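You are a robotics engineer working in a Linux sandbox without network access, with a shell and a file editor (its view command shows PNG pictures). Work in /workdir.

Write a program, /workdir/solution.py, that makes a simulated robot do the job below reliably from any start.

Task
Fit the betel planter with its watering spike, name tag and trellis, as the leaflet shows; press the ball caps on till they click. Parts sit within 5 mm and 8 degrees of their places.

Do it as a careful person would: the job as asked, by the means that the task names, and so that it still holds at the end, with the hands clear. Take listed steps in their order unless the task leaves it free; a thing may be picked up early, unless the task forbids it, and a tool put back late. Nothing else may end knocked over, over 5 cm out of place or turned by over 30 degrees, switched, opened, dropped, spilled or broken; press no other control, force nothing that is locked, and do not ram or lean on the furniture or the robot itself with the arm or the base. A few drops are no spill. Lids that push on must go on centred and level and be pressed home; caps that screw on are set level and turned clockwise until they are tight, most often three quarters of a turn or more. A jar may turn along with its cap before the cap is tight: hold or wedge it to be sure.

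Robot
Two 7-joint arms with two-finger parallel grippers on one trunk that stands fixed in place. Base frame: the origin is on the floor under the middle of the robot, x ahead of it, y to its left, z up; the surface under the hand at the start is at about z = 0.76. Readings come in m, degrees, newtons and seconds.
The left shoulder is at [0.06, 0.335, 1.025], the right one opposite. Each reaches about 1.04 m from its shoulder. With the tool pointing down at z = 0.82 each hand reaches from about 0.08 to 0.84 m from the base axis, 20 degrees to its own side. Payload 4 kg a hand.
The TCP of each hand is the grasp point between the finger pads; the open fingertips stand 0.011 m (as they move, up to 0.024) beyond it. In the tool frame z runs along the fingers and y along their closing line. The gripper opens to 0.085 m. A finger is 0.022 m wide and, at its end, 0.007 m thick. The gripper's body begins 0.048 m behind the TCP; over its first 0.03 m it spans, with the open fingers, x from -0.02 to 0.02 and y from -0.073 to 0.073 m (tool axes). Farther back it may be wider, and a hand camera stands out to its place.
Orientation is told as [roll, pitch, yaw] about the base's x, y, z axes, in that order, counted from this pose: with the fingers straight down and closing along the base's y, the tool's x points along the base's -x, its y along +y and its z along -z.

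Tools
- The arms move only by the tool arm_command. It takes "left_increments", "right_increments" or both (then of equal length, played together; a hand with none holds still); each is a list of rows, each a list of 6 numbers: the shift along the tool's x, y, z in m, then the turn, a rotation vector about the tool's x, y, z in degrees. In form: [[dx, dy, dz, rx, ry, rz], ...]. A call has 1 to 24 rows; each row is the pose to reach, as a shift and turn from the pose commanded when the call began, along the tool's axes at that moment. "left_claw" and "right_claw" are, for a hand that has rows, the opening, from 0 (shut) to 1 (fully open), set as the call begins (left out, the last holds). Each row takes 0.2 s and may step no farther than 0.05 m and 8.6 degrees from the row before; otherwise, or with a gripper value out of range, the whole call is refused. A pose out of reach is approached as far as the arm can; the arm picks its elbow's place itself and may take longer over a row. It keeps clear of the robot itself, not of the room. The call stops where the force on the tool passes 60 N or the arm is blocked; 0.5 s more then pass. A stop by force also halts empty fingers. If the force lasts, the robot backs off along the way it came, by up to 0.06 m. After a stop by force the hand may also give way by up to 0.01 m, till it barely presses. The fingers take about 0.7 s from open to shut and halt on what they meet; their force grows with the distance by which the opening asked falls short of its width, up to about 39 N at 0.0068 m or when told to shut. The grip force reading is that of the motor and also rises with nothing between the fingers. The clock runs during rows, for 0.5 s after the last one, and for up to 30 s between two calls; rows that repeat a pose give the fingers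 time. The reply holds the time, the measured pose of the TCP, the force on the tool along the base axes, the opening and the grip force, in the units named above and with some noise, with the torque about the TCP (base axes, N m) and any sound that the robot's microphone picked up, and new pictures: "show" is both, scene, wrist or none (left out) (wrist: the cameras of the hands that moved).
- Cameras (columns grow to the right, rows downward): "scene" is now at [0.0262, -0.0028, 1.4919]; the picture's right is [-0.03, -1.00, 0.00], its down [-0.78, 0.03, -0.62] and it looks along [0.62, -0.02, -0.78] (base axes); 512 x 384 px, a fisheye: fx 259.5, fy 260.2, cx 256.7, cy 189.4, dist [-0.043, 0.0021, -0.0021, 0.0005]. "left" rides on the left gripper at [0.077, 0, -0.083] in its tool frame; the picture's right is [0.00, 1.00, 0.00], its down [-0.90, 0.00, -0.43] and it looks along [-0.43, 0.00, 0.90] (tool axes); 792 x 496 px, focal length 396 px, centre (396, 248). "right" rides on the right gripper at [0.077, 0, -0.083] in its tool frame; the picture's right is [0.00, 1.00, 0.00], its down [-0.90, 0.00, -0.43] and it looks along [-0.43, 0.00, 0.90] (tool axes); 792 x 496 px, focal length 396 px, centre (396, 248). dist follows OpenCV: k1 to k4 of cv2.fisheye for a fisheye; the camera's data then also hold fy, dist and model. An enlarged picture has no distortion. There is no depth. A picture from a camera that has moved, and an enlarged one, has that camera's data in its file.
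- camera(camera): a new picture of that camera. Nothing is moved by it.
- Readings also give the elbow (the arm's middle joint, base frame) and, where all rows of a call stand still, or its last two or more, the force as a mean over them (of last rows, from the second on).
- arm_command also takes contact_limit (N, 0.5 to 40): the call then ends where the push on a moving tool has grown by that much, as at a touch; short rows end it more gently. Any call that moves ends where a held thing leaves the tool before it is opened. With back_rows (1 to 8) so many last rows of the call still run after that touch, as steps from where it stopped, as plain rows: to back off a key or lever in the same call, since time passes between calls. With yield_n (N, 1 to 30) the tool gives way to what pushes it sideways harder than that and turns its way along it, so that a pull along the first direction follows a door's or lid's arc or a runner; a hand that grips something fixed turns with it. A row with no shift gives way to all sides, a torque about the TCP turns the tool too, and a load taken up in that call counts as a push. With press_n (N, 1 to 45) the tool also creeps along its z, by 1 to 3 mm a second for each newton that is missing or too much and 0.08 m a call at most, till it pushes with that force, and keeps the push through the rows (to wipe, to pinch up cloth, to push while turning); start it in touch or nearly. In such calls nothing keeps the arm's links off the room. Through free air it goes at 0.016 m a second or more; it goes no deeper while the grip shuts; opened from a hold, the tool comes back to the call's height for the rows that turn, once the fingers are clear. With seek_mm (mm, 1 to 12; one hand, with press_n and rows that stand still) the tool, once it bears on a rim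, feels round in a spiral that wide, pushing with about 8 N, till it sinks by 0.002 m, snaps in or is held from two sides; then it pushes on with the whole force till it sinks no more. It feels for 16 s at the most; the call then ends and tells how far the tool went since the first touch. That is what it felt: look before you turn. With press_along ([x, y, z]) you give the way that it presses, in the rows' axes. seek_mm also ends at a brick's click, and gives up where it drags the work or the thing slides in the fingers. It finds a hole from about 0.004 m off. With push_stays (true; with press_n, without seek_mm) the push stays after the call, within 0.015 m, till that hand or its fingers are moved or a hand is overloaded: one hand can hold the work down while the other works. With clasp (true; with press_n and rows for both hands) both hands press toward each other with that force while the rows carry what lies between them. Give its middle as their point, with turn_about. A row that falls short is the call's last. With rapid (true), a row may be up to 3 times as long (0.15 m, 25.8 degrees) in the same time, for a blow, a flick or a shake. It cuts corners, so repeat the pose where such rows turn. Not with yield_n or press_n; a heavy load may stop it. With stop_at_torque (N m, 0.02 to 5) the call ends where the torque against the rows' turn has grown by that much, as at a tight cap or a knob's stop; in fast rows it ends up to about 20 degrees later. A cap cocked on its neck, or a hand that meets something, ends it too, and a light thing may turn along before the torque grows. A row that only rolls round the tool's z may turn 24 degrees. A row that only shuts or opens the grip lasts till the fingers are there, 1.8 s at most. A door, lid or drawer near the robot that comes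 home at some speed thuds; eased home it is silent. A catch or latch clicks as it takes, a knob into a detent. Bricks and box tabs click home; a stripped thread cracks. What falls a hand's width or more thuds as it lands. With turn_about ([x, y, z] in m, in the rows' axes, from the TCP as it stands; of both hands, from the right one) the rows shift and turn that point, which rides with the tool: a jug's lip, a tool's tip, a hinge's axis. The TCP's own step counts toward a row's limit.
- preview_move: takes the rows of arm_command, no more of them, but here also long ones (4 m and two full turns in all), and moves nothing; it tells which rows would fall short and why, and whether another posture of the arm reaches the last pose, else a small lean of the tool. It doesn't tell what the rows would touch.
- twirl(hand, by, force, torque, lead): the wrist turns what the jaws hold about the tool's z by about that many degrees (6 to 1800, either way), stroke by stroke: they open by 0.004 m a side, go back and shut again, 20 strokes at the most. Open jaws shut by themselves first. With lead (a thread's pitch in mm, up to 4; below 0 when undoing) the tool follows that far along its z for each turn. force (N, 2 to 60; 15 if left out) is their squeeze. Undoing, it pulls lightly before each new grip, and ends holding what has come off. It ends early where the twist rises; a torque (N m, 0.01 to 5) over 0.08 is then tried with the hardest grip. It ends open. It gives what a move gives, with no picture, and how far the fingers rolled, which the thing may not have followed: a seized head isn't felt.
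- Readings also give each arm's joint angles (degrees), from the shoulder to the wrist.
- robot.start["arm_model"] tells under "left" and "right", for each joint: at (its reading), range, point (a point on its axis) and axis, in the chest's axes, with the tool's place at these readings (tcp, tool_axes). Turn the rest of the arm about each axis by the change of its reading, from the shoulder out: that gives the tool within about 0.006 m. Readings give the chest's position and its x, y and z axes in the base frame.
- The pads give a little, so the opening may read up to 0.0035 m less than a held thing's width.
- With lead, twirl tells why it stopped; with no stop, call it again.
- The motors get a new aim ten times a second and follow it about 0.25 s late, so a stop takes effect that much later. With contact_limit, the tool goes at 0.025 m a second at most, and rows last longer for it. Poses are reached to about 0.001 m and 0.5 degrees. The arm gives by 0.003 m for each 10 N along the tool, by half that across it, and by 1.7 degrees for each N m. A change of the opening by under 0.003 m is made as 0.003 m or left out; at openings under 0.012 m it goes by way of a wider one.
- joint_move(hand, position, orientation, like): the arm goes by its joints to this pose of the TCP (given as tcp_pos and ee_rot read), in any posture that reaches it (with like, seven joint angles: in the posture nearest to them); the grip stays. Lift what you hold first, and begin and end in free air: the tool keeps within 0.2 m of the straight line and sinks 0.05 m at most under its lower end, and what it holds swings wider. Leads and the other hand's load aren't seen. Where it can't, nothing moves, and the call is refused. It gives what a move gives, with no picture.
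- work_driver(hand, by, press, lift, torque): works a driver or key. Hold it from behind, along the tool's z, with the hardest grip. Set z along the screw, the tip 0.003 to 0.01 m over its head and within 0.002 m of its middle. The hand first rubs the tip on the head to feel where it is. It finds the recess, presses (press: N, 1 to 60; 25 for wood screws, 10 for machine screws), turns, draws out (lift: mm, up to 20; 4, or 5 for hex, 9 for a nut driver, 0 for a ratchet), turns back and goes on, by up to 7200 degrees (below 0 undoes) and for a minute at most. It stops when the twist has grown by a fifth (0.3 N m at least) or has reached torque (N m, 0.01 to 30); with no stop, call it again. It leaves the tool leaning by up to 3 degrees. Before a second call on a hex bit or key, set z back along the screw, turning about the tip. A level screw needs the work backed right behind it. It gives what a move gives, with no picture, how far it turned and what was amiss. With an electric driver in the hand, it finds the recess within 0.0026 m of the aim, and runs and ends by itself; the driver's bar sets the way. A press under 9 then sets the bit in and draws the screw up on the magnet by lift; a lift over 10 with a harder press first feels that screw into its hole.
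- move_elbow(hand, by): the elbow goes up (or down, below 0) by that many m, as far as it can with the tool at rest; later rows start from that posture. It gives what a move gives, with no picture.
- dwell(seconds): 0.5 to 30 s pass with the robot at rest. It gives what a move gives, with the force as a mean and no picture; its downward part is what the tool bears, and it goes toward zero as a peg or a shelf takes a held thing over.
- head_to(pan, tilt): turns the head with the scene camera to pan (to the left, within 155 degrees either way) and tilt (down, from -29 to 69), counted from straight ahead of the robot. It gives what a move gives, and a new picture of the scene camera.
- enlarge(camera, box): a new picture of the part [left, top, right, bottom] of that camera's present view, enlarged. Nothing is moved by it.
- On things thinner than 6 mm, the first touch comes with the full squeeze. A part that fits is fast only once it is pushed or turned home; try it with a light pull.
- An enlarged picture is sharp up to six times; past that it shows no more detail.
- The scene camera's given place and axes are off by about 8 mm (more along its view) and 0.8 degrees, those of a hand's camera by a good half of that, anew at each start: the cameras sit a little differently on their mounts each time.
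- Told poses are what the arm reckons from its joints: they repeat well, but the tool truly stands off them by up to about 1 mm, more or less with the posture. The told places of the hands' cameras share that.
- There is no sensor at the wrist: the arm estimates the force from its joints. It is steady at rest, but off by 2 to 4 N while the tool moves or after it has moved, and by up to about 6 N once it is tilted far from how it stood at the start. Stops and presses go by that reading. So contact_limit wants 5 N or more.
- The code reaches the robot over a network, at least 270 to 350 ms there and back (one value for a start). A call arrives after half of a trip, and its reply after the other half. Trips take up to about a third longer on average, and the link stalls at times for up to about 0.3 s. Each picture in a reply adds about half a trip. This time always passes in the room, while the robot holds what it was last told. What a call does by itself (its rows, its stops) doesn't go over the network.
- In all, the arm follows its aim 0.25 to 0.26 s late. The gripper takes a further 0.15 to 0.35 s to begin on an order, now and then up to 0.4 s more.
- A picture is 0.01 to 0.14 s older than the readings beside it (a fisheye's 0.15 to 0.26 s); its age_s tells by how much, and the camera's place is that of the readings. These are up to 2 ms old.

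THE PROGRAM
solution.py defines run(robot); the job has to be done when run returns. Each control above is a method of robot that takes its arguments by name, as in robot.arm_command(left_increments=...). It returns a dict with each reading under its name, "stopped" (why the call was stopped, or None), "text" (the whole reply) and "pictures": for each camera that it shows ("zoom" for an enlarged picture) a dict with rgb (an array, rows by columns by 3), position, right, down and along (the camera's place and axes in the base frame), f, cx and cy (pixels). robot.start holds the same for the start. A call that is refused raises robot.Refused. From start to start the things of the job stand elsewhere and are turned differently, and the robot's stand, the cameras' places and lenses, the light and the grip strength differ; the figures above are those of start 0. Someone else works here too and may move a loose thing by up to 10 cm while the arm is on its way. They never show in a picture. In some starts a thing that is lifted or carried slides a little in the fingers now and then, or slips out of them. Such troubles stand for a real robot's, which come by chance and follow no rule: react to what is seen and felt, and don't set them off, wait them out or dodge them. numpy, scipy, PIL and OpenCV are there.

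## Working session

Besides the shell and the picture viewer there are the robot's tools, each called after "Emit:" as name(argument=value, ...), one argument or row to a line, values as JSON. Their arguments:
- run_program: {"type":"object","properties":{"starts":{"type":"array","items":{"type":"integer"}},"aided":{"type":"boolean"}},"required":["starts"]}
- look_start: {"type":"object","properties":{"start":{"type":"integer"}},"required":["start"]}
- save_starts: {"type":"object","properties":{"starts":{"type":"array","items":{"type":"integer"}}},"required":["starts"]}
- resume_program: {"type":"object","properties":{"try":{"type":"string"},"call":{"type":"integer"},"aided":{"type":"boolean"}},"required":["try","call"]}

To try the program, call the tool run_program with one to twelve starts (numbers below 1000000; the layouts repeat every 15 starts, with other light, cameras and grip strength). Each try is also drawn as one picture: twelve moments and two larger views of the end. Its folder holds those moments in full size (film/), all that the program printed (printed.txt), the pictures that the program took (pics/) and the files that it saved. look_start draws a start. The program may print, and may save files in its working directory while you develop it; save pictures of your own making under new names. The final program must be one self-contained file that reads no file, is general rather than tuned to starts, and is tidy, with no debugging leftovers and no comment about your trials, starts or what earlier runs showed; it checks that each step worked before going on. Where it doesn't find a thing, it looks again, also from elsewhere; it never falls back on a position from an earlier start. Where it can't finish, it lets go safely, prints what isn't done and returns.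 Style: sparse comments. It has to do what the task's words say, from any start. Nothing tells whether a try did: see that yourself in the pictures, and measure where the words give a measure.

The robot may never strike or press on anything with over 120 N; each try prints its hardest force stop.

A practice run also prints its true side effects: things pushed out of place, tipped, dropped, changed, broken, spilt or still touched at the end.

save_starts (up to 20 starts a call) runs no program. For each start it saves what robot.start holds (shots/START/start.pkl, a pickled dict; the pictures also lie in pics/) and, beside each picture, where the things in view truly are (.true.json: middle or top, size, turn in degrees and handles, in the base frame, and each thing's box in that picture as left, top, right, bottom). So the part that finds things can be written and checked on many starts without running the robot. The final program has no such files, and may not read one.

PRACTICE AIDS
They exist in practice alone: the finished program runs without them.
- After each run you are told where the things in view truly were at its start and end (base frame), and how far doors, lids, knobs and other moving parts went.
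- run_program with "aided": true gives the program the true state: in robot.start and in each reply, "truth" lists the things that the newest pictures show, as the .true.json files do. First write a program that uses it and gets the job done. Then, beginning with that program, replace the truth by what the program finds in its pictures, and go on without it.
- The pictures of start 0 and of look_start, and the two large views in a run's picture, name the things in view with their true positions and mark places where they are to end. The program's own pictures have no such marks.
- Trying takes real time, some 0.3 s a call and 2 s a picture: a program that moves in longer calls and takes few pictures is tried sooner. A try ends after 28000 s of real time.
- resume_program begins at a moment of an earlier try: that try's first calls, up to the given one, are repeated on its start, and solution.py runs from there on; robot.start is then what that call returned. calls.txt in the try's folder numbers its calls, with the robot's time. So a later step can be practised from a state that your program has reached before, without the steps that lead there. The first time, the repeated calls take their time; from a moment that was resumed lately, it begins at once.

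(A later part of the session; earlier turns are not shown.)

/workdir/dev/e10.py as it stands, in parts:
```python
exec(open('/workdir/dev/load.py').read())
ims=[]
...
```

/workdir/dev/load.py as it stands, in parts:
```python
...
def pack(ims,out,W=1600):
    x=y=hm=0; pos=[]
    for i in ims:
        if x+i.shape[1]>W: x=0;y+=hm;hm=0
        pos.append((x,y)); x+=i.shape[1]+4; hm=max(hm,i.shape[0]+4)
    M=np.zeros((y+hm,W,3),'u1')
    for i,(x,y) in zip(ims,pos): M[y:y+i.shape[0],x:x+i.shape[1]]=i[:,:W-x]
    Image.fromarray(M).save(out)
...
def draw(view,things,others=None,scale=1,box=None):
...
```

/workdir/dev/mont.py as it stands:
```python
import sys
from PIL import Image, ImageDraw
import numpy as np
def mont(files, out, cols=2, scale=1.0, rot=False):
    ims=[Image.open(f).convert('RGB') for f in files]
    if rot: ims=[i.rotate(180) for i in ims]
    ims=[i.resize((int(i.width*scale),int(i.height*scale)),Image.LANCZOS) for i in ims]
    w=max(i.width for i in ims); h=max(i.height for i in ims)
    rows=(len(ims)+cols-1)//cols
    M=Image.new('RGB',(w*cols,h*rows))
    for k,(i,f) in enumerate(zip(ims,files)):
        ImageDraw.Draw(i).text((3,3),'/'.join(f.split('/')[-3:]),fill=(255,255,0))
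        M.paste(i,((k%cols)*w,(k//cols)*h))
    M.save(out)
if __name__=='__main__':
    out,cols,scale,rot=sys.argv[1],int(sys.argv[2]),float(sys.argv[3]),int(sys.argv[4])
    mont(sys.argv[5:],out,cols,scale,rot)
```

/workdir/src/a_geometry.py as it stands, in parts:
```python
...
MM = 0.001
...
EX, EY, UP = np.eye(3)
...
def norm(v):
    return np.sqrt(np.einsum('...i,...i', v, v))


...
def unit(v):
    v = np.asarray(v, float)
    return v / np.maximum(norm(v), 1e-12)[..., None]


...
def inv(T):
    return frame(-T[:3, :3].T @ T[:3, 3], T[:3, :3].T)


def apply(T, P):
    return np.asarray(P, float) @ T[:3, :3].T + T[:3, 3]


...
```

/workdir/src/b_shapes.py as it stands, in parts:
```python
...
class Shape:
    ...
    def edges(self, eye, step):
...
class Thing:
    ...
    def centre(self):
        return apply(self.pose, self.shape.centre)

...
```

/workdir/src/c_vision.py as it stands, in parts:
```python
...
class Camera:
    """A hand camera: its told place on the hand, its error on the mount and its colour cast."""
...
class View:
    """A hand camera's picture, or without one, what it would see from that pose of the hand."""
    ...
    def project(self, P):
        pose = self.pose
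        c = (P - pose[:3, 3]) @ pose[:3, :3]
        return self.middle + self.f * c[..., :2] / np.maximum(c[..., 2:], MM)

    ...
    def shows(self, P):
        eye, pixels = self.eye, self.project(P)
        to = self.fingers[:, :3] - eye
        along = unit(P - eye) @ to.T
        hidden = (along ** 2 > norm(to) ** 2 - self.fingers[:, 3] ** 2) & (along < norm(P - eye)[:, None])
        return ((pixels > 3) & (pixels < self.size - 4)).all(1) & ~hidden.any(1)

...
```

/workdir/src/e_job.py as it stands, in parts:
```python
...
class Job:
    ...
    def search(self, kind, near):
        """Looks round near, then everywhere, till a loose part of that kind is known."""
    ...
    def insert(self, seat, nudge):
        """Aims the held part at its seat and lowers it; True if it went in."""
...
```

```bash
cd /workdir && ls runs/ && ls runs/015_start4 runs/015_start4/pics | head -80 && cat runs/015_start4/log.txt | cut -c1-220 && cat dev/load.py
```

```text
002_start0
003_start0
004_start0
005_start0
006_start0
007_start0
008_start0
009_start0
010_start0
011_start0
012_start0
013_start0
014_start0
014_start1
014_start10
014_start11
014_start2
014_start3
014_start4
014_start5
014_start6
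014_start7
014_start8
014_start9
015_start0
015_start4
015_start8
runs/015_start4:
calls.txt
film
film.png
log.txt
pics
printed.txt
shots.pkl
solution.py
truth.pkl

runs/015_start4/pics:
000_left.json
000_left.png
000_right.json
000_right.png
000_scene.json
000_scene.png
012_left.json
012_left.png
015_left.json
015_left.png
017_left.json
017_left.png
021_left.json
021_left.png
025_left.json
025_left.png
029_right.json
029_right.png
032_right.json
032_right.png
034_right.json
034_right.png
038_right.json
038_right.png
042_right.json
042_right.png
046_right.json
046_right.png
048_right.json
048_right.png
053_right.json
053_right.png
058_right.json
058_right.png
061_right.json
061_right.png
063_right.json
063_right.png
065_right.json
065_right.png
069_right.json
069_right.png
077_right.json
077_right.png
081_right.json
081_right.png
083_right.json
083_right.png
089_right.json
089_right.png
091_right.json
091_right.png
095_right.json
095_right.png
099_right.json
099_right.png
101_right.json
101_right.png
103_right.json
103_right.png
106_right.json
106_right.png
109_right.json
109_right.png
112_right.json
112_right.png
116_right.json
116_right.png
[  2     2s] travel right 3 [ -74.  -18.    9.   26.   -6.  -14. -154.] [-58.   1. -13.  95.   1.  78. -10.]
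[  5    13s] POSTURE OFF [ 9. -0.  9.  0. -0. -0.  0.]
[  5    13s] travel left 3 [  15.   -3.   54.  -13.  -14.    0. -210.] [-20.  21.  -8.  72.   7.  84. -59.]
[  9    26s] travel left 1 [-11.  -2. -19.  10.   0. -29.  62.] [-30.  20. -27.  82.   7.  56.   4.]
[ 11    31s] travel left 1 [-46.  -6. -56.  47. -14. -60.  19.] [-75.  14. -82. 129.  -7.  -5.  23.]
[ 13    36s] travel left 2 [ 91.  12.  61. -57.  27.  68. -58.] [ 16.  26. -20.  72.  24.  64. -39.]
[ 16    42s] travel left 2 [-15.   9.   0. -14. -18.  23. 102.] [  2.  35. -18.  58.   6.  87.  63.]
[ 19    50s] travel left 1 [-59. -33.   7.  38.  -6.  -9. -72.] [-58.   1. -13.  95.   1.  78. -10.]
[ 20    55s] travel right 1 [ 29.  20.  -5. -24.   6.   6. -49.] [-20.  21.  -8.  72.   7.  84. -58.]
[ 22    59s] travel right 1 [-12.  -1. -20.   9.   0. -28.  62.] [-30.  20. -27.  81.   7.  56.   4.]
[ 24    63s] travel right 1 [-46.  -6. -57.  47. -13. -60.  19.] [-75.  14. -82. 129.  -7.  -5.  23.]
[ 26    68s] travel right 2 [ 92.  12.  62. -57.  27.  69. -59.] [ 16.  26. -20.  72.  24.  64. -39.]
[ 29    74s] travel right 2 [-15.   9.   0. -14. -18.  23. 102.] [  2.  35. -18.  58.   6.  87.  63.]
[ 32    82s] calibration [ 0.   -1.89 -5.18  5.48  0.72  0.26 -0.75  0.72 -4.88  1.4  -0.99  0.64 -2.25] 0.32 32
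[ 32    82s] find planter [(np.float64(0.74), array([634.23,  57.65, 817.38]), array([0., 0., 1.]))]
[ 32    82s] find rack [(np.float64(0.71), array([ 622.07, -233.76,  782.68]), array([0., 0., 1.]))]
[ 32    82s] find rung [(np.float64(0.91), array([ 552.28, -238.01,  782.14]), array([-0.03, -0.  ,  1.  ])), (np.float64(0.89), array([ 612.08, -234.3 ,  782.14]), array([0.02, 0.  , 1.  ]))]
[ 32    82s] find long cane [(np.float64(0.88), array([716.02, 414.66, 839.94]), array([-0.,  0.,  1.])), (np.float64(0.83), array([712.28, 329.98, 839.4 ]), array([-0., -0.,  1.]))]
[ 32    82s] find short cane [(np.float64(0.87), array([622.28, 334.02, 812.53]), array([-0., -0.,  1.])), (np.float64(0.84), array([626.1 , 418.72, 812.59]), array([ 0., -0.,  1.]))]
[ 32    82s] find tag [(np.float64(0.81), array([ 691.16, -289.92,  807.13]), array([-0.02,  0.01,  1.  ]))]
[ 32    82s] find spike [(np.float64(0.92), array([ 700.94, -358.07,  802.16]), array([-0.,  0.,  1.]))]
[ 32    82s] find cap [(np.float64(0.87), array([579.16, 241.98, 779.88]), array([ 0.07,  0.98, -0.17])), (np.float64(0.83), array([573.56, 386.77, 779.1 ]), array([-0.89,  0.44, -0.15]))]
[ 32    82s] leaflet [0.85 0.03 0.76] [ 0.84 -0.03 -0.54]
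[ 32    82s] plan spike 2.45 right tilt -30.0 [ 0.25 -0.43 -0.86]
[ 33   108s] travel right 1 [ 15.   7.  21.  19.  27. -29.  25.] [17. 42.  3. 77. 33. 58. 87.]
[ 35   111s] before taking 0.93 [ 0.16 -0.29  0.16] 0.3
[ 37   113s] before taking 0.94 [ 0.21 -0.44 -0.05] 0.31
[ 39   118s] gap 35.9 36.0
[ 41   120s] in hand 0.74 foot [ 0.69 -0.35 -0.03] turn [ 0.26  0.48 -0.12]
[ 41   120s] place [ 0.44 -0.24 -0.86] 1.06
[ 41   120s] sights [array([-52., -10.,  -0.]), array([-52.,  70.,   0.])] [91. 73.]
[ 41   120s] travel right 3 [ 46.   8.  16. -22. -18.  15.   7.] [59. 53. 18. 54. 16. 68. 96.]
[ 45   128s] in hand 0.69 foot [-2.12  0.23  0.02] turn [-0.38 -4.14  0.18]
[ 47   131s] in hand 0.67 foot [ 4.04 -0.13  4.72] turn [ 0.17 12.19 -0.09]
[ 47   131s] measure planter 0.73 [0.24 0.21 0.03] [-0.08  0.05 -0.08]
[ 49   133s] in hand 0.68 foot [-4.61  0.08 -4.35] turn [  0.01 -12.41  -0.02]
[ 51   138s] in hand 0.72 foot [ 1.34 -0.03 -0.94] turn [-0.02  1.88  0.01]
[ 51   138s] INSERT spike high 0.64 aside 1.55 [ 0.39 -0.04  0.75]
[ 54   141s] SEATED spike 0.92 0.4 0.45
[ 55   143s] travel right 4 [ -48.  -36.  -34.   62.   42.  -24. -196.] [  4.  25. -23.  97.  58.  54. -95.]
[ 60   158s] travel right 2 [-69.  15. -42.  -1. -46. -18. 135.] [-65.  39. -66.  96.  12.  36.  40.]
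[ 63   168s] travel right 1 [ 56.   6.  48. -51.   2.  44. -45.] [ -9.  45. -18.  45.  14.  80.  -6.]
[ 65   172s] plan tag 3.5 right tilt 45.0 [ 0.05 -0.72 -0.7 ]
[ 66   175s] travel right 2 [  43.   23.   36.  -12.   13.   17. -106.] [  34.   68.   18.   33.   26.   98. -111.]
[ 69   182s] before taking 0.89 [-1.25 -0.18 -0.04] 0.81
[ 71   184s] before taking 0.9 [-1.28 -1.01 -0.33] 1.19
[ 73   189s] gap 3.9 4.0
[ 75   191s] in hand 0.72 foot [-0.76  0.7   0.39] turn [-0.89  0.24  0.33]
[ 75   191s] place [ 0.6   0.37 -0.71] 1.28
[ 75   191s] sights [array([-52.,   9.,   0.]), array([-16., -51.,  40.])] [66. 42.]
[ 75   191s] travel right 2 [ 32. -35.   4.  66. -10. -89.  78.] [ 62.  29.  23. 111.  17.  -2. -33.]
[ 78   200s] in hand 0.74 foot [-0.97  0.05  0.6 ] turn [-0.27 -0.61  0.24]
[ 80   202s] in hand 0.73 foot [-2.31  0.01  1.06] turn [ 0.19 -0.56 -0.23]
[ 80   202s] measure planter 0.76 [ 0.4  -0.45  0.21] [ 0.12 -0.16  0.05]
[ 82   205s] in hand 0.72 foot [-0.03 -0.03  0.05] turn [-0.06  0.01  0.05]
[ 84   209s] in hand 0.67 foot [ 0.51 -0.08 -0.14] turn [ 0.18  0.34 -0.02]
[ 84   209s] INSERT tag high -0.59 aside 0.55 [-0.12  0.31 -0.82]
[ 87   212s] SEATED tag 0.87 -0.04 0.79
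[ 88   215s] travel right 1 [-46.  -7. -44. -16.  41.  64. -67.] [ 10.  24. -24.  99.  59.  54. -96.]
[ 90   219s] travel right 2 [-72.  14. -44.  -1. -48. -19. 137.] [-61.  38. -66.  98.   9.  34.  41.]
[ 93   229s] travel right 1 [ 56.   6.  46. -49.   6.  44. -49.] [ -4.  43. -19.  49.  15.  78.  -7.]
[ 95   233s] plan long cane 0.75 left tilt 15.0 [ 0.26  0.   -0.97]
[ 95   233s] travel right 1 [-54. -41.   7.  46. -14.   0.  -3.] [-58.   1. -13.  95.   1.  78. -10.]
[ 97   239s] travel left 1 [ 42.  36. -14. -24.  16. -20.  -1.] [-12.  37. -22.  72.  17.  59. -11.]
[ 99   242s] before taking 0.83 [-0.34 -0.14 -0.05] 0.07
[101   244s] before taking 0.88 [-0.27 -0.39 -0.14] 0.1
[103   249s] gap 16.8 17.0
[105   251s] in hand 0.83 foot [ 0.34 -0.86 -0.24] turn [0.5  0.09 0.13]
[105   251s] place [ 0.22 -0.14 -0.97] 0.15
[105   251s] sights [array([17., 30., -0.]), array([ 17., -50.,   0.])] [12. 17.]
[105   251s] travel left 1 [ 16.   4.  -6. -21.  -0.  17.  16.] [  6.  47. -25.  49.  16.  73.   5.]
[107   254s] in hand 0.83 foot [ 0.12  0.11 -0.19] turn [-0.06 -0.07 -0.02]
[109   256s] in hand 0.81 foot [-0.08 -0.03  0.22] turn [0.   0.09 0.  ]
[109   256s] measure planter 0.75 [-0.64  0.58  0.81] [-0.11  0.23 -0.18]
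[111   258s] in hand 0.82 foot [ 0.09  0.09 -0.15] turn [-0.04 -0.04 -0.01]
[113   262s] in hand 0.79 foot [-0.2  -0.05 -0.22] turn [ 0.03 -0.18  0.01]
[113   262s] INSERT long cane high 0.05 aside 0.73 [ 0.15  0.18 -0.15]
[116   265s] SEATED long cane 0.85 1.25 0.6
[117   267s] travel left 2 [-69.  -4. -40.  39.  -4. -34.  38.] [-61.  39. -63.  95.  10.  36.  41.]
[120   272s] travel left 2 [  67.  -12.   40.    1.   50.   19. -137.] [  7.  26. -23.  95.  58.  54. -94.]
[123   282s] travel left 2 [-13.  21.   4. -54. -44.  28.  88.] [ -6.  47. -17.  41.  14.  81.  -6.]
[126   289s] plan long cane 0.75 left tilt 15.0 [ 0.23  0.13 -0.97]
[127   292s] travel left 1 [ -4.  -8.   6.  26.   2. -19. -29.] [-10.  39. -13.  67.  17.  63. -36.]
[129   294s] before taking 0.82 [-0.06 -0.04 -0.01] 0.18
[131   296s] before taking 0.86 [ 0.12 -0.01  0.25] 0.16
[133   301s] gap 16.8 17.0
[135   303s] in hand 0.81 foot [ 0.09 -0.94  0.24] turn [0.59 0.04 0.16]
[135   303s] place [ 0.22 -0.14 -0.97] 0.21
[135   303s] sights [array([18., 30., -0.]), array([ 17., -50.,   0.])] [12. 17.]
[135   303s] travel left 2 [ 20. -10. -19.  10.   2.   2.  24.] [ 11.  33. -28.  75.  18.  61. -10.]
[138   308s] in hand 0.8 foot [0.21 0.1  0.27] turn [-0.08  0.16 -0.02]
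[140   310s] in hand 0.82 foot [-0.16 -0.04 -0.01] turn [ 0.01 -0.06  0.  ]
[140   310s] measure planter 0.75 [ 0.11 -0.18 -0.34] [ 0.11 -0.24  0.25]
[142   312s] in hand 0.8 foot [ 0.07  0.11 -0.15] turn [-0.06 -0.03 -0.02]
[144   315s] in hand 0.82 foot [-0.57 -0.1  -0.22] turn [ 0.07 -0.4   0.02]
[144   315s] INSERT long cane high -0.14 aside 0.49 [ 0.5   0.39 -0.15]
[147   319s] SEATED long cane 0.85 1.48 0.41
[148   321s] travel left 2 [-82.  10. -37.  15.  -3. -23.  52.] [-67.  41. -65.  92.  14.  37.  38.]
[151   327s] travel left 2 [113. -11. 112.   3.  -0.  -1. -97.] [ 46.  30.  48.  96.  12.  36. -58.]
[154   335s] travel left 1 [-58.  18. -64. -58.   0.  47.  54.] [-12.  48. -16.  37.  12.  83.  -4.]
[156   339s] plan rung 2.55 right tilt 15.0 [-0.   -0.26 -0.97]
[156   339s] travel left 1 [-45. -47.   4.  58. -12.  -5.  -5.] [-58.   1. -13.  95.   1.  78. -10.]
[158   346s] travel right 2 [  75.   44.   11.  -28.   12.   -6. -101.] [  22.   46.    3.   68.   13.   72. -110.]
[161   353s] before taking 0.91 [-0.53 -0.31 -0.73] 0.5
[163   354s] before taking 0.94 [-0.46 -0.36 -0.81] 0.63
[165   360s] gap 21.8 22.0
[167   361s] in hand 0.81 foot [-1.49 -0.04  2.39] turn [0.06 1.13 0.44]
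[167   361s] place [ 0.21  0.12 -0.97] 1.08
[167   361s] sights [array([-18.,  30.,  -0.]), array([ 18., -30.,   0.])] [38. 37.]
[167   361s] sights [array([-18.,  30.,  -0.]), array([ 18., -30.,   0.]), array([-87., -11.,  -0.]), array([-51., -71.,   0.])] [ 0.  0. 29. 29.]
[167   361s] travel right 2 [ 11.   1. -26. -34.   8.  17.  94.] [ 31.  48. -20.  39.  19.  81. -14.]
[170   369s] in hand 0.88 foot [-0.04  0.04 -0.3 ] turn [0.08 0.12 0.03]
[172   371s] in hand 0.87 foot [ 0.03 -0.1  -0.25] turn [ 0.16 -0.18  0.09]
[174   374s] in hand 0.86 foot [-0.1   0.07  0.82] turn [-0.01  0.57 -0.05]
[176   376s] in hand 0.85 foot [ 0.02 -0.   -0.23] turn [ 0.1  -0.07 -0.  ]
[176   376s] measure long cane 0.85 [ 0.13 -0.57  0.18] [-0.17  0.33 -0.  ]
[176   376s] measure long cane 0.86 [ 0.15 -0.12  0.26] [-0.18  0.05 -0.  ]
[178   378s] in hand 0.88 foot [ 0.08 -0.07 -0.68] turn [ 0.09 -0.46  0.05]
[180   382s] in hand 0.83 foot [-0.32  0.01  0.34] turn [ 0.02  0.88 -0.07]
[180   382s] INSERT rung high 0.1 aside 0.91 [-0.57 -0.34 -1.13]
[183   386s] SEATED rung 0.9 -0.47 1.09
[184   388s] travel right 2 [-11. -28.  -7.  64.  41. -23. -91.] [  16.   17.  -27.  109.   58.   55. -103.]
[187   394s] travel right 2 [-88.  20. -55.   0. -44. -22. 140.] [-70.  36. -79. 110.  13.  32.  38.]
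[190   404s] travel right 1 [ 66.  -3.  54. -41.   2.  38. -49.] [ -4.  32. -24.  69.  15.  70. -11.]
[192   409s] plan short cane 1.51 left tilt 15.0 [ 0.23 -0.13 -0.97]
[192   409s] travel right 1 [-54. -31.  11.  26. -14.   9.   1.] [-58.   1. -13.  95.   1.  78. -10.]
[194   415s] travel left 1 [ 27.  32. -24.  -4.  13. -30.  33.] [-29.  33. -34.  91.  14.  48.  23.]
[196   418s] before taking 0.8 [-0.33 -0.31  0.1 ] 0.22
[198   420s] before taking 0.84 [-0.13 -0.33  0.05] 0.2
[200   425s] gap 16.8 17.0
[202   427s] in hand 0.77 foot [-0.12 -0.76 -0.02] turn [0.75 0.24 0.2 ]
[202   427s] place [ 0.25 -0.08 -0.97] 0.99
[202   427s] sights [array([ 9., 34., -0.]), array([ -9., -34.,   0.])] [39. 40.]
[202   427s] travel left 1 [ 35.   6.  10. -53.   0.  41. -30.] [ 11.  44. -20.  38.  15.  85.  -8.]
[204   431s] in hand 0.79 foot [ 0.42  0.18 -0.56] turn [-0.24 -0.1  -0.06]
[206   433s] in hand 0.81 foot [-0.15  0.08  0.19] turn [-0.06  0.05 -0.02]
[206   433s] measure long cane 0.8 [-0.37  0.31 -0.7 ] [-0.03 -0.23  0.  ]
[208   435s] in hand 0.78 foot [-0.34 -0.17  0.28] turn [ 0.1  -0.04  0.03]
[210   438s] in hand 0.77 foot [-1.14 -0.05 -0.44] turn [ 0.04 -0.9   0.01]
[210   438s] INSERT short cane high 0.24 aside 1.54 [-0.02  0.21 -0.12]
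[213   442s] SEATED short cane 0.8 -1.02 0.92
[214   444s] travel left 2 [-94.  -5. -60.  68.  -1. -51.  50.] [-79.  37. -79. 109.  15.  33.  37.]
[217   450s] travel left 2 [  86.  -20.   53.    1.   44.   21. -140.] [   7.   16.  -26.  110.   58.   53. -102.]
[220   460s] travel left 2 [-18.  16.   5. -41. -45.  16.  93.] [-13.  32. -22.  68.  14.  70.  -9.]
[223   468s] plan short cane 0.81 left tilt 15.0 [ 0.22  0.13 -0.97]
[224   470s] travel left 1 [ -1.  -3.   9.  23.   5. -22. -30.] [-13.  29. -13.  91.  18.  48. -39.]
[226   473s] before taking 0.77 [ 0.17 -0.3   0.31] 0.17
[228   474s] before taking 0.84 [ 0.26 -0.25  0.93] 0.2
[230   480s] gap 16.8 17.0
[232   481s] in hand 0.76 foot [-0.37 -0.55  1.22] turn [0.71 0.42 0.19]
[232   481s] place [ 0.22 -0.14 -0.97] 0.24
[232   481s] sights [array([-17.,  50.,  -0.]), array([-52., -10.,   0.])] [37. 36.]
[232   481s] travel left 1 [ 20.  -9. -20. -18.  -4.  28.  29.] [  9.  26. -30.  72.  14.  71.  -7.]
[234   485s] in hand 0.79 foot [ 0.07  0.1  -0.01] turn [-0.13  0.02 -0.04]
[236   487s] in hand 0.77 foot [ 0.07  0.04 -0.08] turn [-0.05 -0.   -0.01]
[236   487s] measure long cane 0.84 [-0.19  0.2  -0.74] [-0.04 -0.04  0.  ]
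[238   489s] in hand 0.76 foot [-0.13 -0.13  0.2 ] turn [0.09 0.03 0.02]
[240   492s] in hand 0.76 foot [-1.39  0.04 -0.41] turn [-0.04 -1.01 -0.01]
[240   492s] INSERT short cane high -0.2 aside 1.77 [-0.27 -0.02 -0.06]
[243   495s] SEATED short cane 0.82 0.58 0.75
[244   498s] travel left 2 [-100.    7.  -47.   41.   -6.  -41.   54.] [-85.  36. -75. 107.  10.  33.  42.]
[247   504s] travel left 2 [  84.  -19.   51.    2.   48.   18. -143.] [  -1.   17.  -24.  109.   58.   52. -100.]
[250   514s] travel left 2 [-16.  16.   6. -43. -46.  18.  93.] [-20.  34. -20.  66.  13.  71.  -7.]
[253   521s] plan rung 3.25 right tilt 30.0 [-0.01  0.5  -0.87]
[253   521s] travel left 1 [-39. -32.   7.  30. -11.   8.  -3.] [-58.   1. -13.  95.   1.  78. -10.]
[255   527s] travel right 2 [ 12.  50. -43.  -7.   8. -22. 101.] [-42.  51. -52.  89.   9.  57.  91.]
[258   534s] before taking 0.91 [ 0.14  0.32 -0.88] 0.98
[260   536s] before taking 0.94 [-0.14  0.43 -0.37] 3.05
[262   542s] gap 21.8 22.0
[264   543s] in hand 0.86 foot [-0.    0.04  0.19] turn [-0.4  -0.09  0.15]
[264   543s] place [ 0.43  0.25 -0.87] 0.92
[264   543s] sights [array([-18.,  30.,   0.]), array([ 18., -30.,  -0.])] [43. 43.]
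[264   543s] sights [array([-18.,  30.,   0.]), array([ 18., -30.,  -0.]), array([-87., -10.,   0.]), array([-52., -70.,  40.])] [ 0.  0. 32. 33.]
[264   543s] travel right 3 [  61.  -20.   24.  -28.   14.    6. -107.] [ 26.  34. -25.  62.  24.  59. -21.]
[268   553s] in hand 0.88 foot [-0.25  0.04  0.58] turn [-0.17  0.23  0.  ]
[270   555s] in hand 0.84 foot [-0.23  0.06  0.18] turn [0.28 0.34 0.07]
[272   558s] in hand 0.86 foot [ 0.31 -0.05 -0.  ] turn [ 0.12 -0.46  0.08]
[274   561s] in hand 0.85 foot [ 0.06  0.04 -0.22] turn [-0.16 -0.12 -0.12]
[274   561s] measure short cane 0.88 [ 0.44 -0.96 -0.01] [-0.13  0.23 -0.  ]
[274   561s] measure short cane 0.86 [ 0.32 -0.74 -0.16] [ 0.67 -0.53  0.  ]
[276   563s] in hand 0.87 foot [-0.19 -0.1   0.34] turn [-0.12  0.37  0.03]
[278   566s] in hand 0.84 foot [ 0.05  0.04 -0.33] turn [ 0.14 -0.15  0.02]
[278   566s] INSERT rung high 0.38 aside 1.14 [ 0.02 -0.28 -0.9 ]
[281   569s] SEATED rung 0.9 0.48 0.82
[282   572s] travel right 2 [ -5. -19.  -7.  50.  37.  -2. -91.] [  17.   11.  -31.  117.   57.   55. -107.]
[285   578s] travel right 3 [-101.   21.  -57.    1.  -52.  -24.  154.] [-83.  32. -86. 118.   4.  31.  47.]
[289   590s] travel right 2 [ 76.  -7.  59. -37.   9.  34. -58.] [ -7.  25. -27.  82.  14.  65. -12.]
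[292   595s] plan cap 5.09 left tilt 90.0 [-0.01 -0.17 -0.99]
[292   595s] travel right 1 [-51. -23.  13.  13. -12.  14.   1.] [-58.   1. -13.  95.   1.  78. -10.]
[293   601s] POSTURE OFF [ 8. -0.  8.  0. -0. -0.  0.]
[294   603s] travel left 2 [ 40.  39. -19. -12.   9. -19. -88.] [-15.  41. -28.  83.  10.  60. -98.]
[297   610s] before taking 0.84 [ 2.15 -0.71 -0.74] 1.14
[299   611s] before taking 0.87 [ 2.37 -0.92 -1.61] 2.89
[301   617s] gap 22.2 22.6
[303   618s] in hand 0.59 foot [ 1.44 -0.09 -1.08] turn [ 0.02  0.47 -0.18]
[303   618s] place [ 0.71 -0.7  -0.01] 1.28
[303   618s] sights [array([-32.,  81.,   0.]), array([-82.,  31.,  -0.])] [16. 17.]
[303   618s] travel left 2 [ -17.   -7.    2.   32.   51. -118.   83.] [-26.  36. -20. 117.  61. -64. -18.]
[306   627s] in hand 0.67 foot [-0.85  0.12  0.69] turn [ 0.   -1.78 -0.17]
[308   630s] in hand 0.64 foot [-1.16 -0.19  0.65] turn [-0.03 -4.03  0.43]
[308   630s] measure short cane 0.64 [-0.31  0.91 -0.75] [-0.02 -0.08  0.  ]
[310   632s] in hand 0.57 foot [ 0.03  0.1  -0.17] turn [-0.01 -0.07  0.15]
[312   635s] in hand 0.72 foot [ 0.97 -0.11 -0.7 ] turn [ 0.01  3.26 -0.23]
[312   635s] INSERT cap high 2.35 aside 0.93 [-0.99  1.58  1.4 ]
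[313   638s] stopped stopped in row 11 (left hand): the force on the tool changed by as much as was asked; the commanded pose now lies on the row's line, as far along as the tool got [ 0.6  -0.16 18.34] [1.1, -0.5, 4.9]
[313   638s] press 14 [ 686.7  107.7 1065.8] []
[314   642s] press 20 [ 686.2  106.9 1064. ] []
[315   644s]    heard: snap
[315   644s] press 26 [ 686.   106.2 1056.4] ['heard: snap']
[318   648s] SEATED cap 0.19 -2.24 1.26
[318   648s] FAILED the cap does not sit in its place
[319   650s]    heard: pop, thud, thud
[319   650s] travel left 2 [-11. -15. -29. -30. -55. 111.  47.] [-31.  36. -50.  91.  -3.  35.  49.]
[322   658s] travel left 2 [  58.  -10.   25.  -10.   55.   31. -133.] [ 27.  25. -26.  81.  53.  66. -84.]
[325   667s] FAILED the left arm cannot go there: no free way
[326   671s] travel left 2 [-60.  11. -28.   9. -54. -30. 132.] [-31.  36. -50.  91.  -3.  35.  49.]
[329   680s] travel left 2 [  58.  -10.   24.   -9.   55.   31. -133.] [ 27.  25. -26.  81.  53.  66. -84.]
[332   689s] FAILED the left arm cannot go there: no free way
[333   693s] travel left 2 [-60.  11. -27.   9. -54. -30. 132.] [-31.  36. -50.  91.  -3.  35.  49.]
[336   702s] travel left 2 [  59.  -11.   25.   -9.   54.   31. -132.] [ 27.  25. -26.  81.  53.  66. -84.]
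[339   712s] FAILED the left arm cannot go there: no free way
[340   716s] travel left 2 [-60.  11. -27.   9. -54. -30. 132.] [-31.  36. -50.  91.  -3.  35.  49.]
[343   724s] travel left 2 [  58.  -10.   25.  -10.   55.   31. -133.] [ 27.  25. -26.  81.  53.  66. -84.]
[346   734s] FAILED the left arm cannot go there: no free way
[347   738s] travel left 2 [-59.  11. -26.  10. -54. -30. 132.] [-31.  36. -50.  91.  -3.  35.  49.]
[350   747s] travel left 2 [  58.  -10.   24.  -10.   55.   31. -133.] [ 27.  25. -26.  81.  53.  66. -84.]
[353   756s] FAILED the left arm cannot go there: no free way
import glob,pickle,time,sys
import numpy as np
from PIL import Image
np.set_printoptions(precision=2,suppress=True,linewidth=170)
def log(*a): pass
exec(compile(''.join(open(f).read() for f in sorted(glob.glob('/workdir/src/[a-y]_*.py'))),'src','exec'))
def pose_of(r,h): return frame(r[h+'_tcp_pos'],Rotation.from_euler('xyz',r[h+'_ee_rot'],degrees=True).as_matrix()@FINGERS_DOWN)
def pack(ims,out,W=1600):
    x=y=hm=0; pos=[]
    for i in ims:
        if x+i.shape[1]>W: x=0;y+=hm;hm=0
        pos.append((x,y)); x+=i.shape[1]+4; hm=max(hm,i.shape[0]+4)
    M=np.zeros((y+hm,W,3),'u1')
    for i,(x,y) in zip(ims,pos): M[y:y+i.shape[0],x:x+i.shape[1]]=i[:,:W-x]
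    Image.fromarray(M).save(out)
def survey(path):
    log=pickle.load(open(path,'rb')); cams={h:Camera(log[0]['pictures'][h],pose_of(log[0],h)) for h in('left','right')}
    views=[View(cams[h],told_pose(r['pictures'][h])@inv(cams[h].on_hand),r[h+'_finger_gap'],r['pictures'][h]) for r in log for h in cams if h in r['pictures']]
    truth={}
    for r in log:
        for t in r['truth']: truth[(t['name'],tuple(t['centre']))]=t
    return cams,views,list(truth.values())
NAMES={'betel planter':'planter','long cane':'long cane','short cane':'short cane','rung':'rung','watering spike':'spike','name tag':'tag','ball cap':'cap','rung board':'rack'}
def true_things(truth):
    out=[]
    for t in truth:
        k=NAMES.get(t['name'])
        if not k: continue
        R=turn(UP*t['yaw']*DEG)@turn(EY*t['tilt']*DEG); c=np.array(t['centre'])
        if k in('planter','rack'): T=frame([c[0],c[1],t['foot_top_z'][0]],R)
        else: T=frame(c-R@SHAPES[k].centre,R)
        out.append(Thing(k,T)); out[-1].tilt=t['tilt']
        if k=='planter': out.append(Thing('plant',T)); out[-1].tilt=0
    return out
def dataset(pat='runs/014_start*/log.pkl'):
    M=pickle.load(open('/workdir/dev/mounts.pkl','rb'))
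    for f in sorted(glob.glob(pat)):
        cams,views,truth=survey(f)
        for h in cams: cams[h].mount=M[f][h]
        for c in cams.values(): c.white=white_balance([v for v in views if v.camera is c])
        yield f,cams,views,true_things(truth)

def draw(view,things,others=None,scale=1,box=None):
    im=view.rgb; o=np.zeros(2)
    if box is not None:
        c=view.project(box[0][None])[0]; r=int(box[1]*view.f/norm(box[0]-view.eye)); o=np.round(c-r).astype(int)
        im=cv2.warpAffine(im,np.float32([[1,0,-o[0]],[0,1,-o[1]]]),(2*r,2*r)); scale=box[2]/(2*r)
    im=cv2.resize(im,None,fx=scale,fy=scale,interpolation=cv2.INTER_CUBIC)
    im=(255*(im/255.)**0.75).astype('u1')
    for t in things:
        P,a,c=view.outline(t,[x for x in (things if others is None else others) if x is not t])
        for u in (view.project(P)-o+0.5)*scale-0.5:
            cv2.circle(im,(int(round(u[0])),int(round(u[1]))),1 if scale>1.5 else 0,(0,255,255) if t.kind!='rack' else (255,0,255),-1)
    return im
```

```bash
cd /workdir && cat > dev/shots.py <<'EOF'
import sys,os; sys.path.insert(0,'/workdir/dev')
exec(open('/workdir/dev/load.py').read())
def load_shots(run):
    S=[]
    with open(run+'/shots.pkl','rb') as f:
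        while True:
            try: S.append(pickle.load(f))
            except EOFError: break
    return S
def load_truth(run):
    S=[]
    with open(run+'/truth.pkl','rb') as f:
        while True:
            try: S.append(pickle.load(f))
            except EOFError: break
    return S
def view_of(run,s):
    hand,n=s['pic']; fs=[f for f in sorted(glob.glob(f'{run}/pics/*_{hand}.png'),key=lambda f:int(os.path.basename(f).split('_')[0])) if not os.path.basename(f).startswith('000_')]
    rgb=np.array(Image.open(fs[n-1]).convert('RGB'))
    c=Camera.__new__(Camera); c.on_hand,c.mount,c.white=s['on_hand'],s['mount'],s['white']
    c.lens=dict(rgb=rgb,f=s['f'],cx=s['middle'][0]+.5,cy=s['middle'][1]+.5)
    v=View(c,s['hand'],0.02); v.fingers=s['fingers']; v.held=[Thing(*t) for t in s['held']]
    return v,[Thing(*t) for t in s['things']],[Thing(*t) for t in s['others']]
if __name__=='__main__':
    run,a,b=sys.argv[1],int(sys.argv[2]),int(sys.argv[3]); names=sys.argv[4].split(',') if len(sys.argv)>4 else None
    rad=float(sys.argv[5]) if len(sys.argv)>5 else None
    ims=[]
    for s in load_shots(run):
        if a<=s['call']<=b and (s['name'] in names if names and names!=['all'] else s['name']!='look'):
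            v,things,others=view_of(run,s)
            if s['name']=='look': im=draw(v,others,others,0.66)
            else: im=draw(v,things,things+others,box=(things[0].centre,rad or min(things[0].shape.radius*1.3+0.012,0.12),396))
            cv2.putText(im,f"{s['call']} {s['name']}",(4,14),0,0.5,(255,255,255),1); ims.append(im)
    pack(ims,'/tmp/s.png')
EOF
python dev/shots.py runs/015_start4 297 320 all 0.04; sed -n '310,322p' runs/015_start4/calls.txt | cut -c1-260
```

```text
310 632.5 s camera
311 634.7 s arm_command
312 635.0 s camera
313 638.5 s arm_command
314 641.5 s arm_command
315 644.5 s arm_command
316 646.0 s arm_command
317 647.7 s arm_command
318 648.0 s camera
319 649.8 s arm_command
320 653.7 s joint_move
321 657.5 s joint_move
322 657.8 s camera
```

View /tmp/s.png

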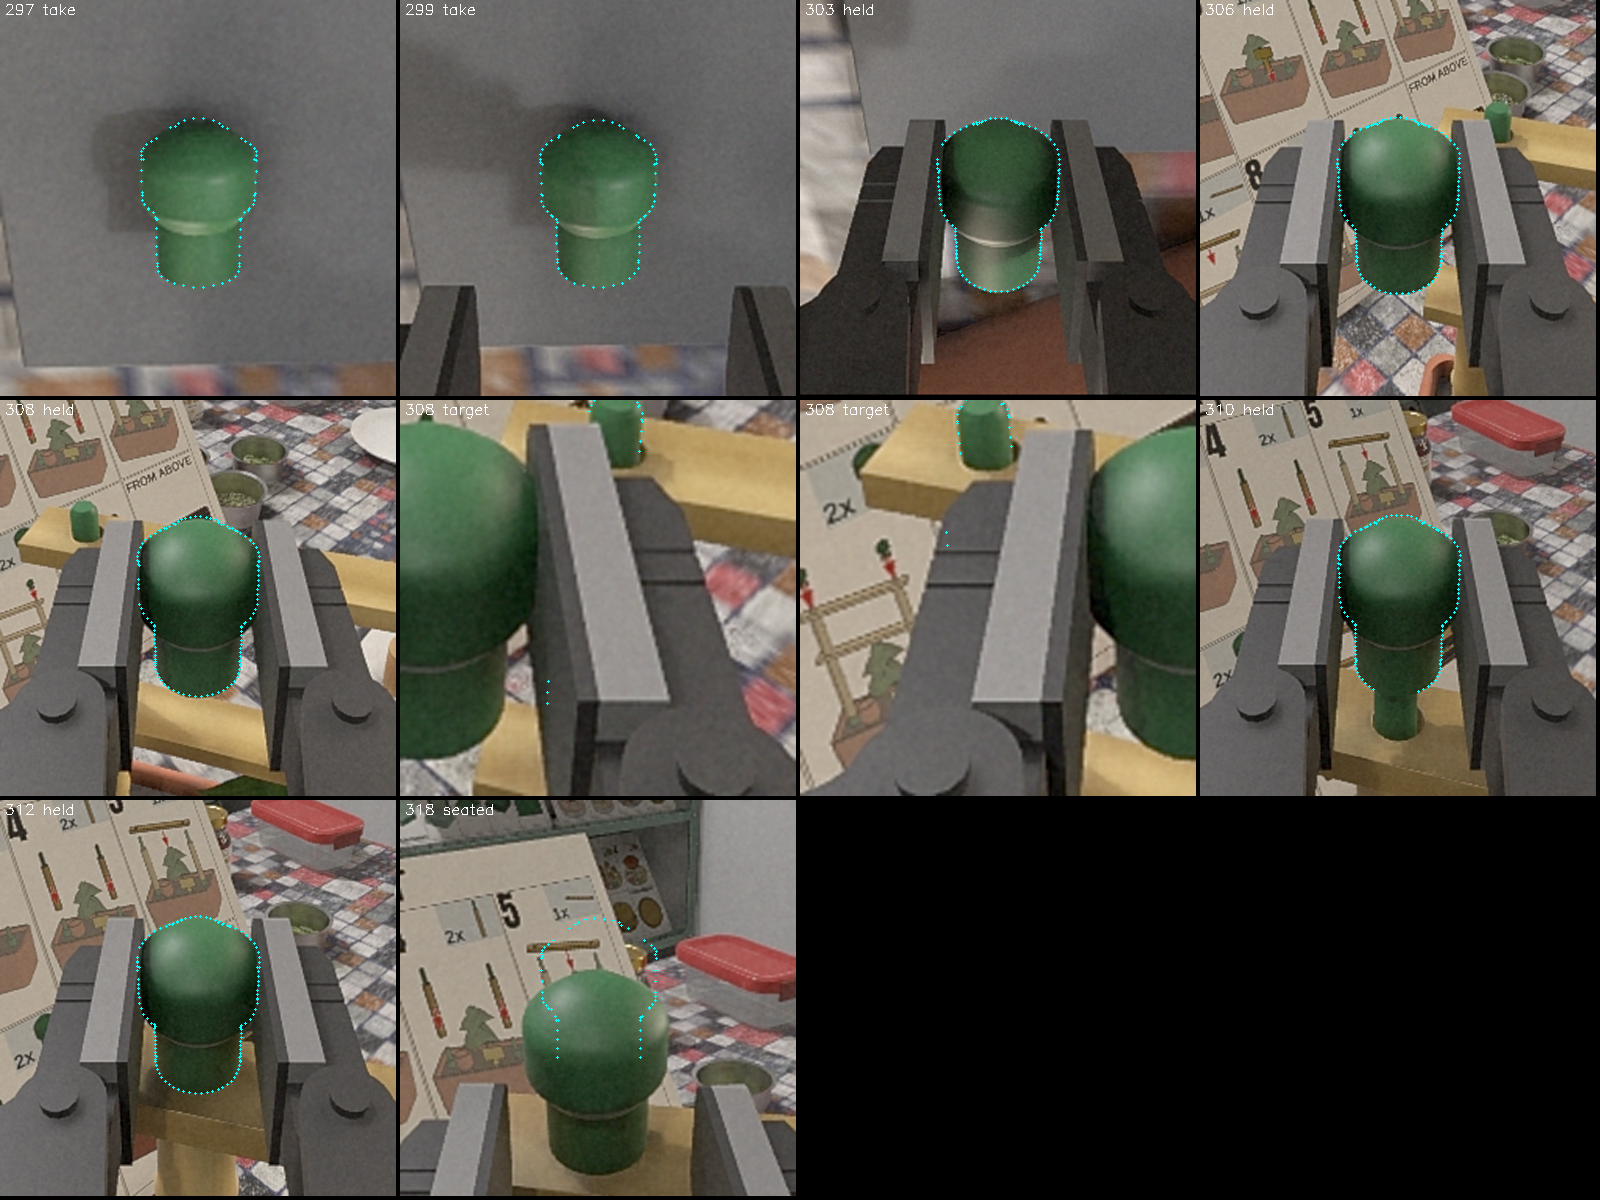

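```bash
cd /workdir && cat > dev/tr.py <<'EOF'
exec(open('/workdir/dev/shots.py').read().split("if __name__")[0])
run,a,b=sys.argv[1],int(sys.argv[2]),int(sys.argv[3]); pat=sys.argv[4] if len(sys.argv)>4 else ''
import re
for n,tr in load_truth(run):
    if a<=n<=b:
        print(n,'; '.join(f"{t['name']} {np.round(np.array(t['centre'])*1000,1)} y{t['yaw']:.0f} t{t['tilt']:.1f}" for t in tr if re.search(pat,t['name'])))
EOF
python dev/tr.py runs/015_start4 308 323 'cap|rung$|cane|planter'; ls runs/015_start4/film; python dev/mont.py /tmp/m.png 2 1 0 runs/015_start4/pics/312_left.png runs/015_start4/pics/318_left.png 2>&1 | tail -1; ls runs/015_start4/pics | sed -n '190,230p'
```

```text
308 betel planter [634.  58. 854.] y-150 t0.0; long cane [569.  20. 921.] y-153 t0.0; rung [ 634.   57. 1042.] y-150 t0.0; short cane [ 569.   20. 1012.] y-153 t0.0; long cane [699.  95. 921.] y-123 t0.0; rung [635.  58. 964.] y30 t0.0; short cane [ 699.   95. 1012.] y-86 t0.0; ball cap [575. 388. 780.] y95 t96.0; ball cap [ 618.  125. 1090.] y143 t0.0; cane board [652. 332. 775.] y-93 t0.0
309 betel planter [634.  58. 854.] y-150 t0.0; long cane [569.  20. 921.] y-153 t0.0; rung [ 634.   57. 1042.] y-150 t0.0; short cane [ 569.   20. 1012.] y-153 t0.0; long cane [699.  95. 921.] y-123 t0.0; rung [635.  58. 964.] y30 t0.0; short cane [ 699.   95. 1012.] y-86 t0.0; ball cap [575. 388. 780.] y95 t96.0; ball cap [ 697.   96. 1079.] y143 t6.0; cane board [652. 332. 775.] y-93 t0.0
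310 betel planter [634.  58. 854.] y-150 t0.0; long cane [569.  20. 921.] y-153 t0.0; rung [ 634.   57. 1042.] y-150 t0.0; short cane [ 569.   20. 1012.] y-153 t0.0; long cane [699.  95. 921.] y-123 t0.0; rung [635.  58. 964.] y30 t0.0; short cane [ 699.   95. 1012.] y-86 t0.0; ball cap [575. 388. 780.] y95 t96.0; ball cap [ 697.   96. 1078.] y143 t6.0; cane board [652. 332. 775.] y-93 t0.0
311 betel planter [634.  58. 854.] y-150 t0.0; long cane [569.  20. 921.] y-153 t0.0; rung [ 633.   58. 1042.] y-149 t0.0; short cane [ 569.   20. 1013.] y-153 t0.0; long cane [699.  95. 921.] y-123 t0.0; rung [635.  58. 964.] y30 t0.0; short cane [ 698.   95. 1012.] y-86 t1.0; ball cap [575. 388. 780.] y95 t96.0; ball cap [ 697.   96. 1064.] y143 t6.0; cane board [652. 332. 775.] y-93 t0.0
312 betel planter [634.  58. 854.] y-150 t0.0; long cane [569.  20. 921.] y-153 t0.0; rung [ 633.   58. 1042.] y-149 t0.0; short cane [ 569.   20. 1013.] y-153 t0.0; long cane [699.  95. 921.] y-123 t0.0; rung [635.  58. 964.] y30 t0.0; short cane [ 698.   95. 1012.] y-86 t1.0; ball cap [575. 388. 780.] y95 t96.0; ball cap [ 697.   96. 1064.] y143 t6.0; cane board [652. 332. 775.] y-93 t0.0
313 betel planter [634.  58. 854.] y-150 t0.0; long cane [569.  20. 922.] y-153 t0.0; rung [ 633.   58. 1042.] y-150 t0.0; short cane [ 569.   20. 1013.] y-153 t0.0; long cane [699.  95. 921.] y-123 t0.0; rung [635.  58. 964.] y30 t0.0; short cane [ 699.   95. 1012.] y-87 t0.0; ball cap [575. 388. 780.] y95 t96.0; ball cap [ 697.   96. 1064.] y143 t7.0; cane board [652. 332. 775.] y-93 t0.0
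314 betel planter [634.  58. 854.] y-150 t0.0; long cane [569.  20. 921.] y-153 t0.0; rung [ 633.   57. 1042.] y-150 t0.0; short cane [ 569.   20. 1012.] y-153 t0.0; long cane [699.  95. 921.] y-123 t0.0; rung [635.  57. 964.] y30 t0.0; short cane [ 699.   94. 1012.] y-87 t0.0; ball cap [575. 388. 780.] y95 t96.0; ball cap [ 697.   95. 1062.] y143 t8.0; cane board [652. 332. 775.] y-93 t0.0
315 betel planter [634.  58. 854.] y-150 t0.0; long cane [569.  20. 922.] y-153 t0.0; rung [ 632.   57. 1042.] y-150 t2.0; short cane [ 568.   20. 1013.] y-153 t0.0; long cane [699.  95. 921.] y-123 t0.0; rung [634.  57. 964.] y30 t0.0; short cane [ 698.   94. 1012.] y-87 t1.0; ball cap [575. 388. 780.] y95 t96.0; ball cap [ 697.   95. 1061.] y143 t1.0; cane board [652. 332. 775.] y-93 t0.0
316 betel planter [634.  58. 854.] y-150 t0.0; long cane [568.  19. 922.] y-153 t1.0; rung [ 631.   57. 1042.] y-149 t5.0; short cane [ 567.   19. 1013.] y-152 t1.0; long cane [698.  94. 921.] y-123 t1.0; rung [634.  56. 964.] y30 t1.0; short cane [ 696.   94. 1012.] y-86 t3.0; ball cap [575. 388. 780.] y95 t96.0; ball cap [ 695.   96. 1062.] y144 t3.0; cane board [652. 332. 775.] y-93 t0.0
317 betel planter [634.  58. 854.] y-150 t0.0; long cane [565.  23. 922.] y-153 t4.0; rung [ 616.   74. 1041.] y-146 t14.0; short cane [ 558.   29. 1013.] y-149 t9.0; long cane [694. 100. 922.] y-123 t7.0; rung [627.  64. 964.] y32 t7.0; short cane [ 683.  111. 1012.] y-82 t13.0; ball cap [575. 388. 780.] y95 t96.0; ball cap [ 676.  120. 1060.] y149 t14.0; cane board [652. 332. 775.] y-93 t0.0
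318 betel planter [634.  58. 854.] y-150 t0.0; long cane [566.  23. 922.] y-153 t4.0; rung [ 617.   74. 1042.] y-145 t14.0; short cane [ 559.   28. 1013.] y-149 t8.0; long cane [694. 100. 922.] y-123 t7.0; rung [628.  63. 964.] y32 t7.0; short cane [ 684.  111. 1012.] y-82 t13.0; ball cap [575. 388. 780.] y95 t96.0; ball cap [ 677.  120. 1060.] y149 t13.0; cane board [652. 332. 775.] y-93 t0.0
319 betel planter [634.  58. 854.] y-150 t0.0; long cane [569.  21. 922.] y-163 t0.0; rung [ 633.   59. 1042.] y-150 t1.0; short cane [ 569.   22. 1013.] y-157 t1.0; long cane [699.  96. 922.] y-121 t0.0; rung [635.  59. 964.] y30 t0.0; short cane [ 699.   97. 1013.] y-78 t1.0; ball cap [575. 388. 780.] y95 t96.0; ball cap [ 719. -180.  779.] y120 t80.0; cane board [652. 332. 775.] y-93 t0.0
320 betel planter [634.  58. 854.] y-150 t0.0; long cane [569.  20. 921.] y-163 t0.0; rung [ 633.   58. 1042.] y-150 t0.0; short cane [ 569.   20. 1012.] y-157 t0.0; long cane [699.  95. 921.] y-121 t0.0; rung [635.  58. 964.] y30 t0.0; short cane [ 699.   96. 1012.] y-78 t0.0; ball cap [575. 388. 780.] y95 t96.0; ball cap [ 699. -261.  779.] y-143 t79.0; cane board [652. 332. 775.] y-93 t0.0
321 betel planter [634.  58. 854.] y-150 t0.0; long cane [569.  20. 921.] y-163 t0.0; rung [ 633.   58. 1042.] y-150 t0.0; short cane [ 569.   20. 1012.] y-157 t0.0; long cane [699.  95. 921.] y-121 t0.0; rung [635.  58. 964.] y30 t0.0; short cane [ 699.   96. 1012.] y-78 t0.0; ball cap [575. 388. 780.] y95 t96.0; ball cap [ 699. -261.  779.] y-143 t79.0; cane board [652. 332. 775.] y-93 t0.0
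322 betel planter [634.  58. 854.] y-150 t0.0; long cane [569.  20. 921.] y-163 t0.0; rung [ 633.   58. 1042.] y-150 t0.0; short cane [ 569.   20. 1012.] y-157 t0.0; long cane [699.  95. 921.] y-121 t0.0; rung [635.  58. 964.] y30 t0.0; short cane [ 699.   96. 1012.] y-78 t0.0; ball cap [575. 388. 780.] y95 t96.0; ball cap [ 699. -261.  779.] y-143 t79.0; cane board [652. 332. 775.] y-93 t0.0
323 betel planter [634.  58. 854.] y-150 t0.0; long cane [569.  20. 921.] y-163 t0.0; rung [ 633.   58. 1042.] y-150 t0.0; short cane [ 569.   20. 1012.] y-157 t0.0; long cane [699.  95. 921.] y-121 t0.0; rung [635.  58. 964.] y30 t0.0; short cane [ 699.   96. 1012.] y-78 t0.0; ball cap [575. 388. 780.] y95 t96.0; ball cap [ 699. -261.  779.] y-143 t79.0
00_0s.png
01_31s.png
02_63s.png
03_124s.png
04_154s.png
05_198s.png
06_251s.png
07_316s.png
08_394s.png
09_514s.png
10_635s.png
11_757s.png
FileNotFoundError: [Errno 2] No such file or directory: 'runs/015_start4/pics/312_left.png'
303_right.png
307_right.json
307_right.png
309_right.json
309_right.png
311_right.json
311_right.png
313_right.json
313_right.png
315_right.json
315_right.png
317_right.json
317_right.png
320_right.json
320_right.png
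325_right.json
325_right.png
329_right.json
329_right.png
332_right.json
332_right.png
338_left.json
338_left.png
340_left.json
340_left.png
344_left.json
344_left.png
347_left.json
347_left.png
349_left.json
349_left.png
351_left.json
351_left.png
353_left.json
353_left.png
360_left.json
360_left.png
364_left.json
364_left.png
367_left.json
367_left.png
```

```bash
cd /workdir && cat > dev/e11.py <<'EOF'
exec(open('/workdir/dev/shots.py').read().split("if __name__")[0])
ims=[]
for run in ('runs/015_start4','runs/015_start0','runs/015_start8'):
  for s in load_shots(run):
    if s['name']=='look' and s['call']>40 and s['call']<230:
        v,_,others=view_of(run,s)
        pl=[t for t in others if t.kind=='plant']
        if not pl: continue
        pl=pl[0]; d=norm(pl.centre-v.eye)
        if v.shows(pl.centre[None])[0] and d<0.42 and np.abs(v.project(pl.centre[None])[0]-v.middle).max()<170:
            loc=unit(apply(inv(pl.pose),v.eye)-pl.shape.centre)
            if any(loc@l>0.95 for l,_ in ims): continue
            r=int(0.075*v.f/d); o=np.round(v.project(pl.centre[None])[0]-r).astype(int)
            im=cv2.resize(cv2.warpAffine(v.rgb,np.float32([[1,0,-o[0]],[0,1,-o[1]]]),(2*r,2*r)),(396,396),interpolation=cv2.INTER_CUBIC)
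            im=(255*(im/255.)**0.7).astype('u1')
            P=apply(pl.pose,pl.shape.edges(EX,4*MM)[0])
            for u in (v.project(P)-o+.5)*198/r: cv2.circle(im,tuple(int(x) for x in u),0,(255,0,255),-1)
            cv2.putText(im,str(loc.round(1)),(4,14),0,0.5,(255,255,255),1); ims.append((loc,im))
print(len(ims)); pack([i for _,i in ims[:12]],'/tmp/s.png')
EOF
python dev/e11.py
```

```text
7
```

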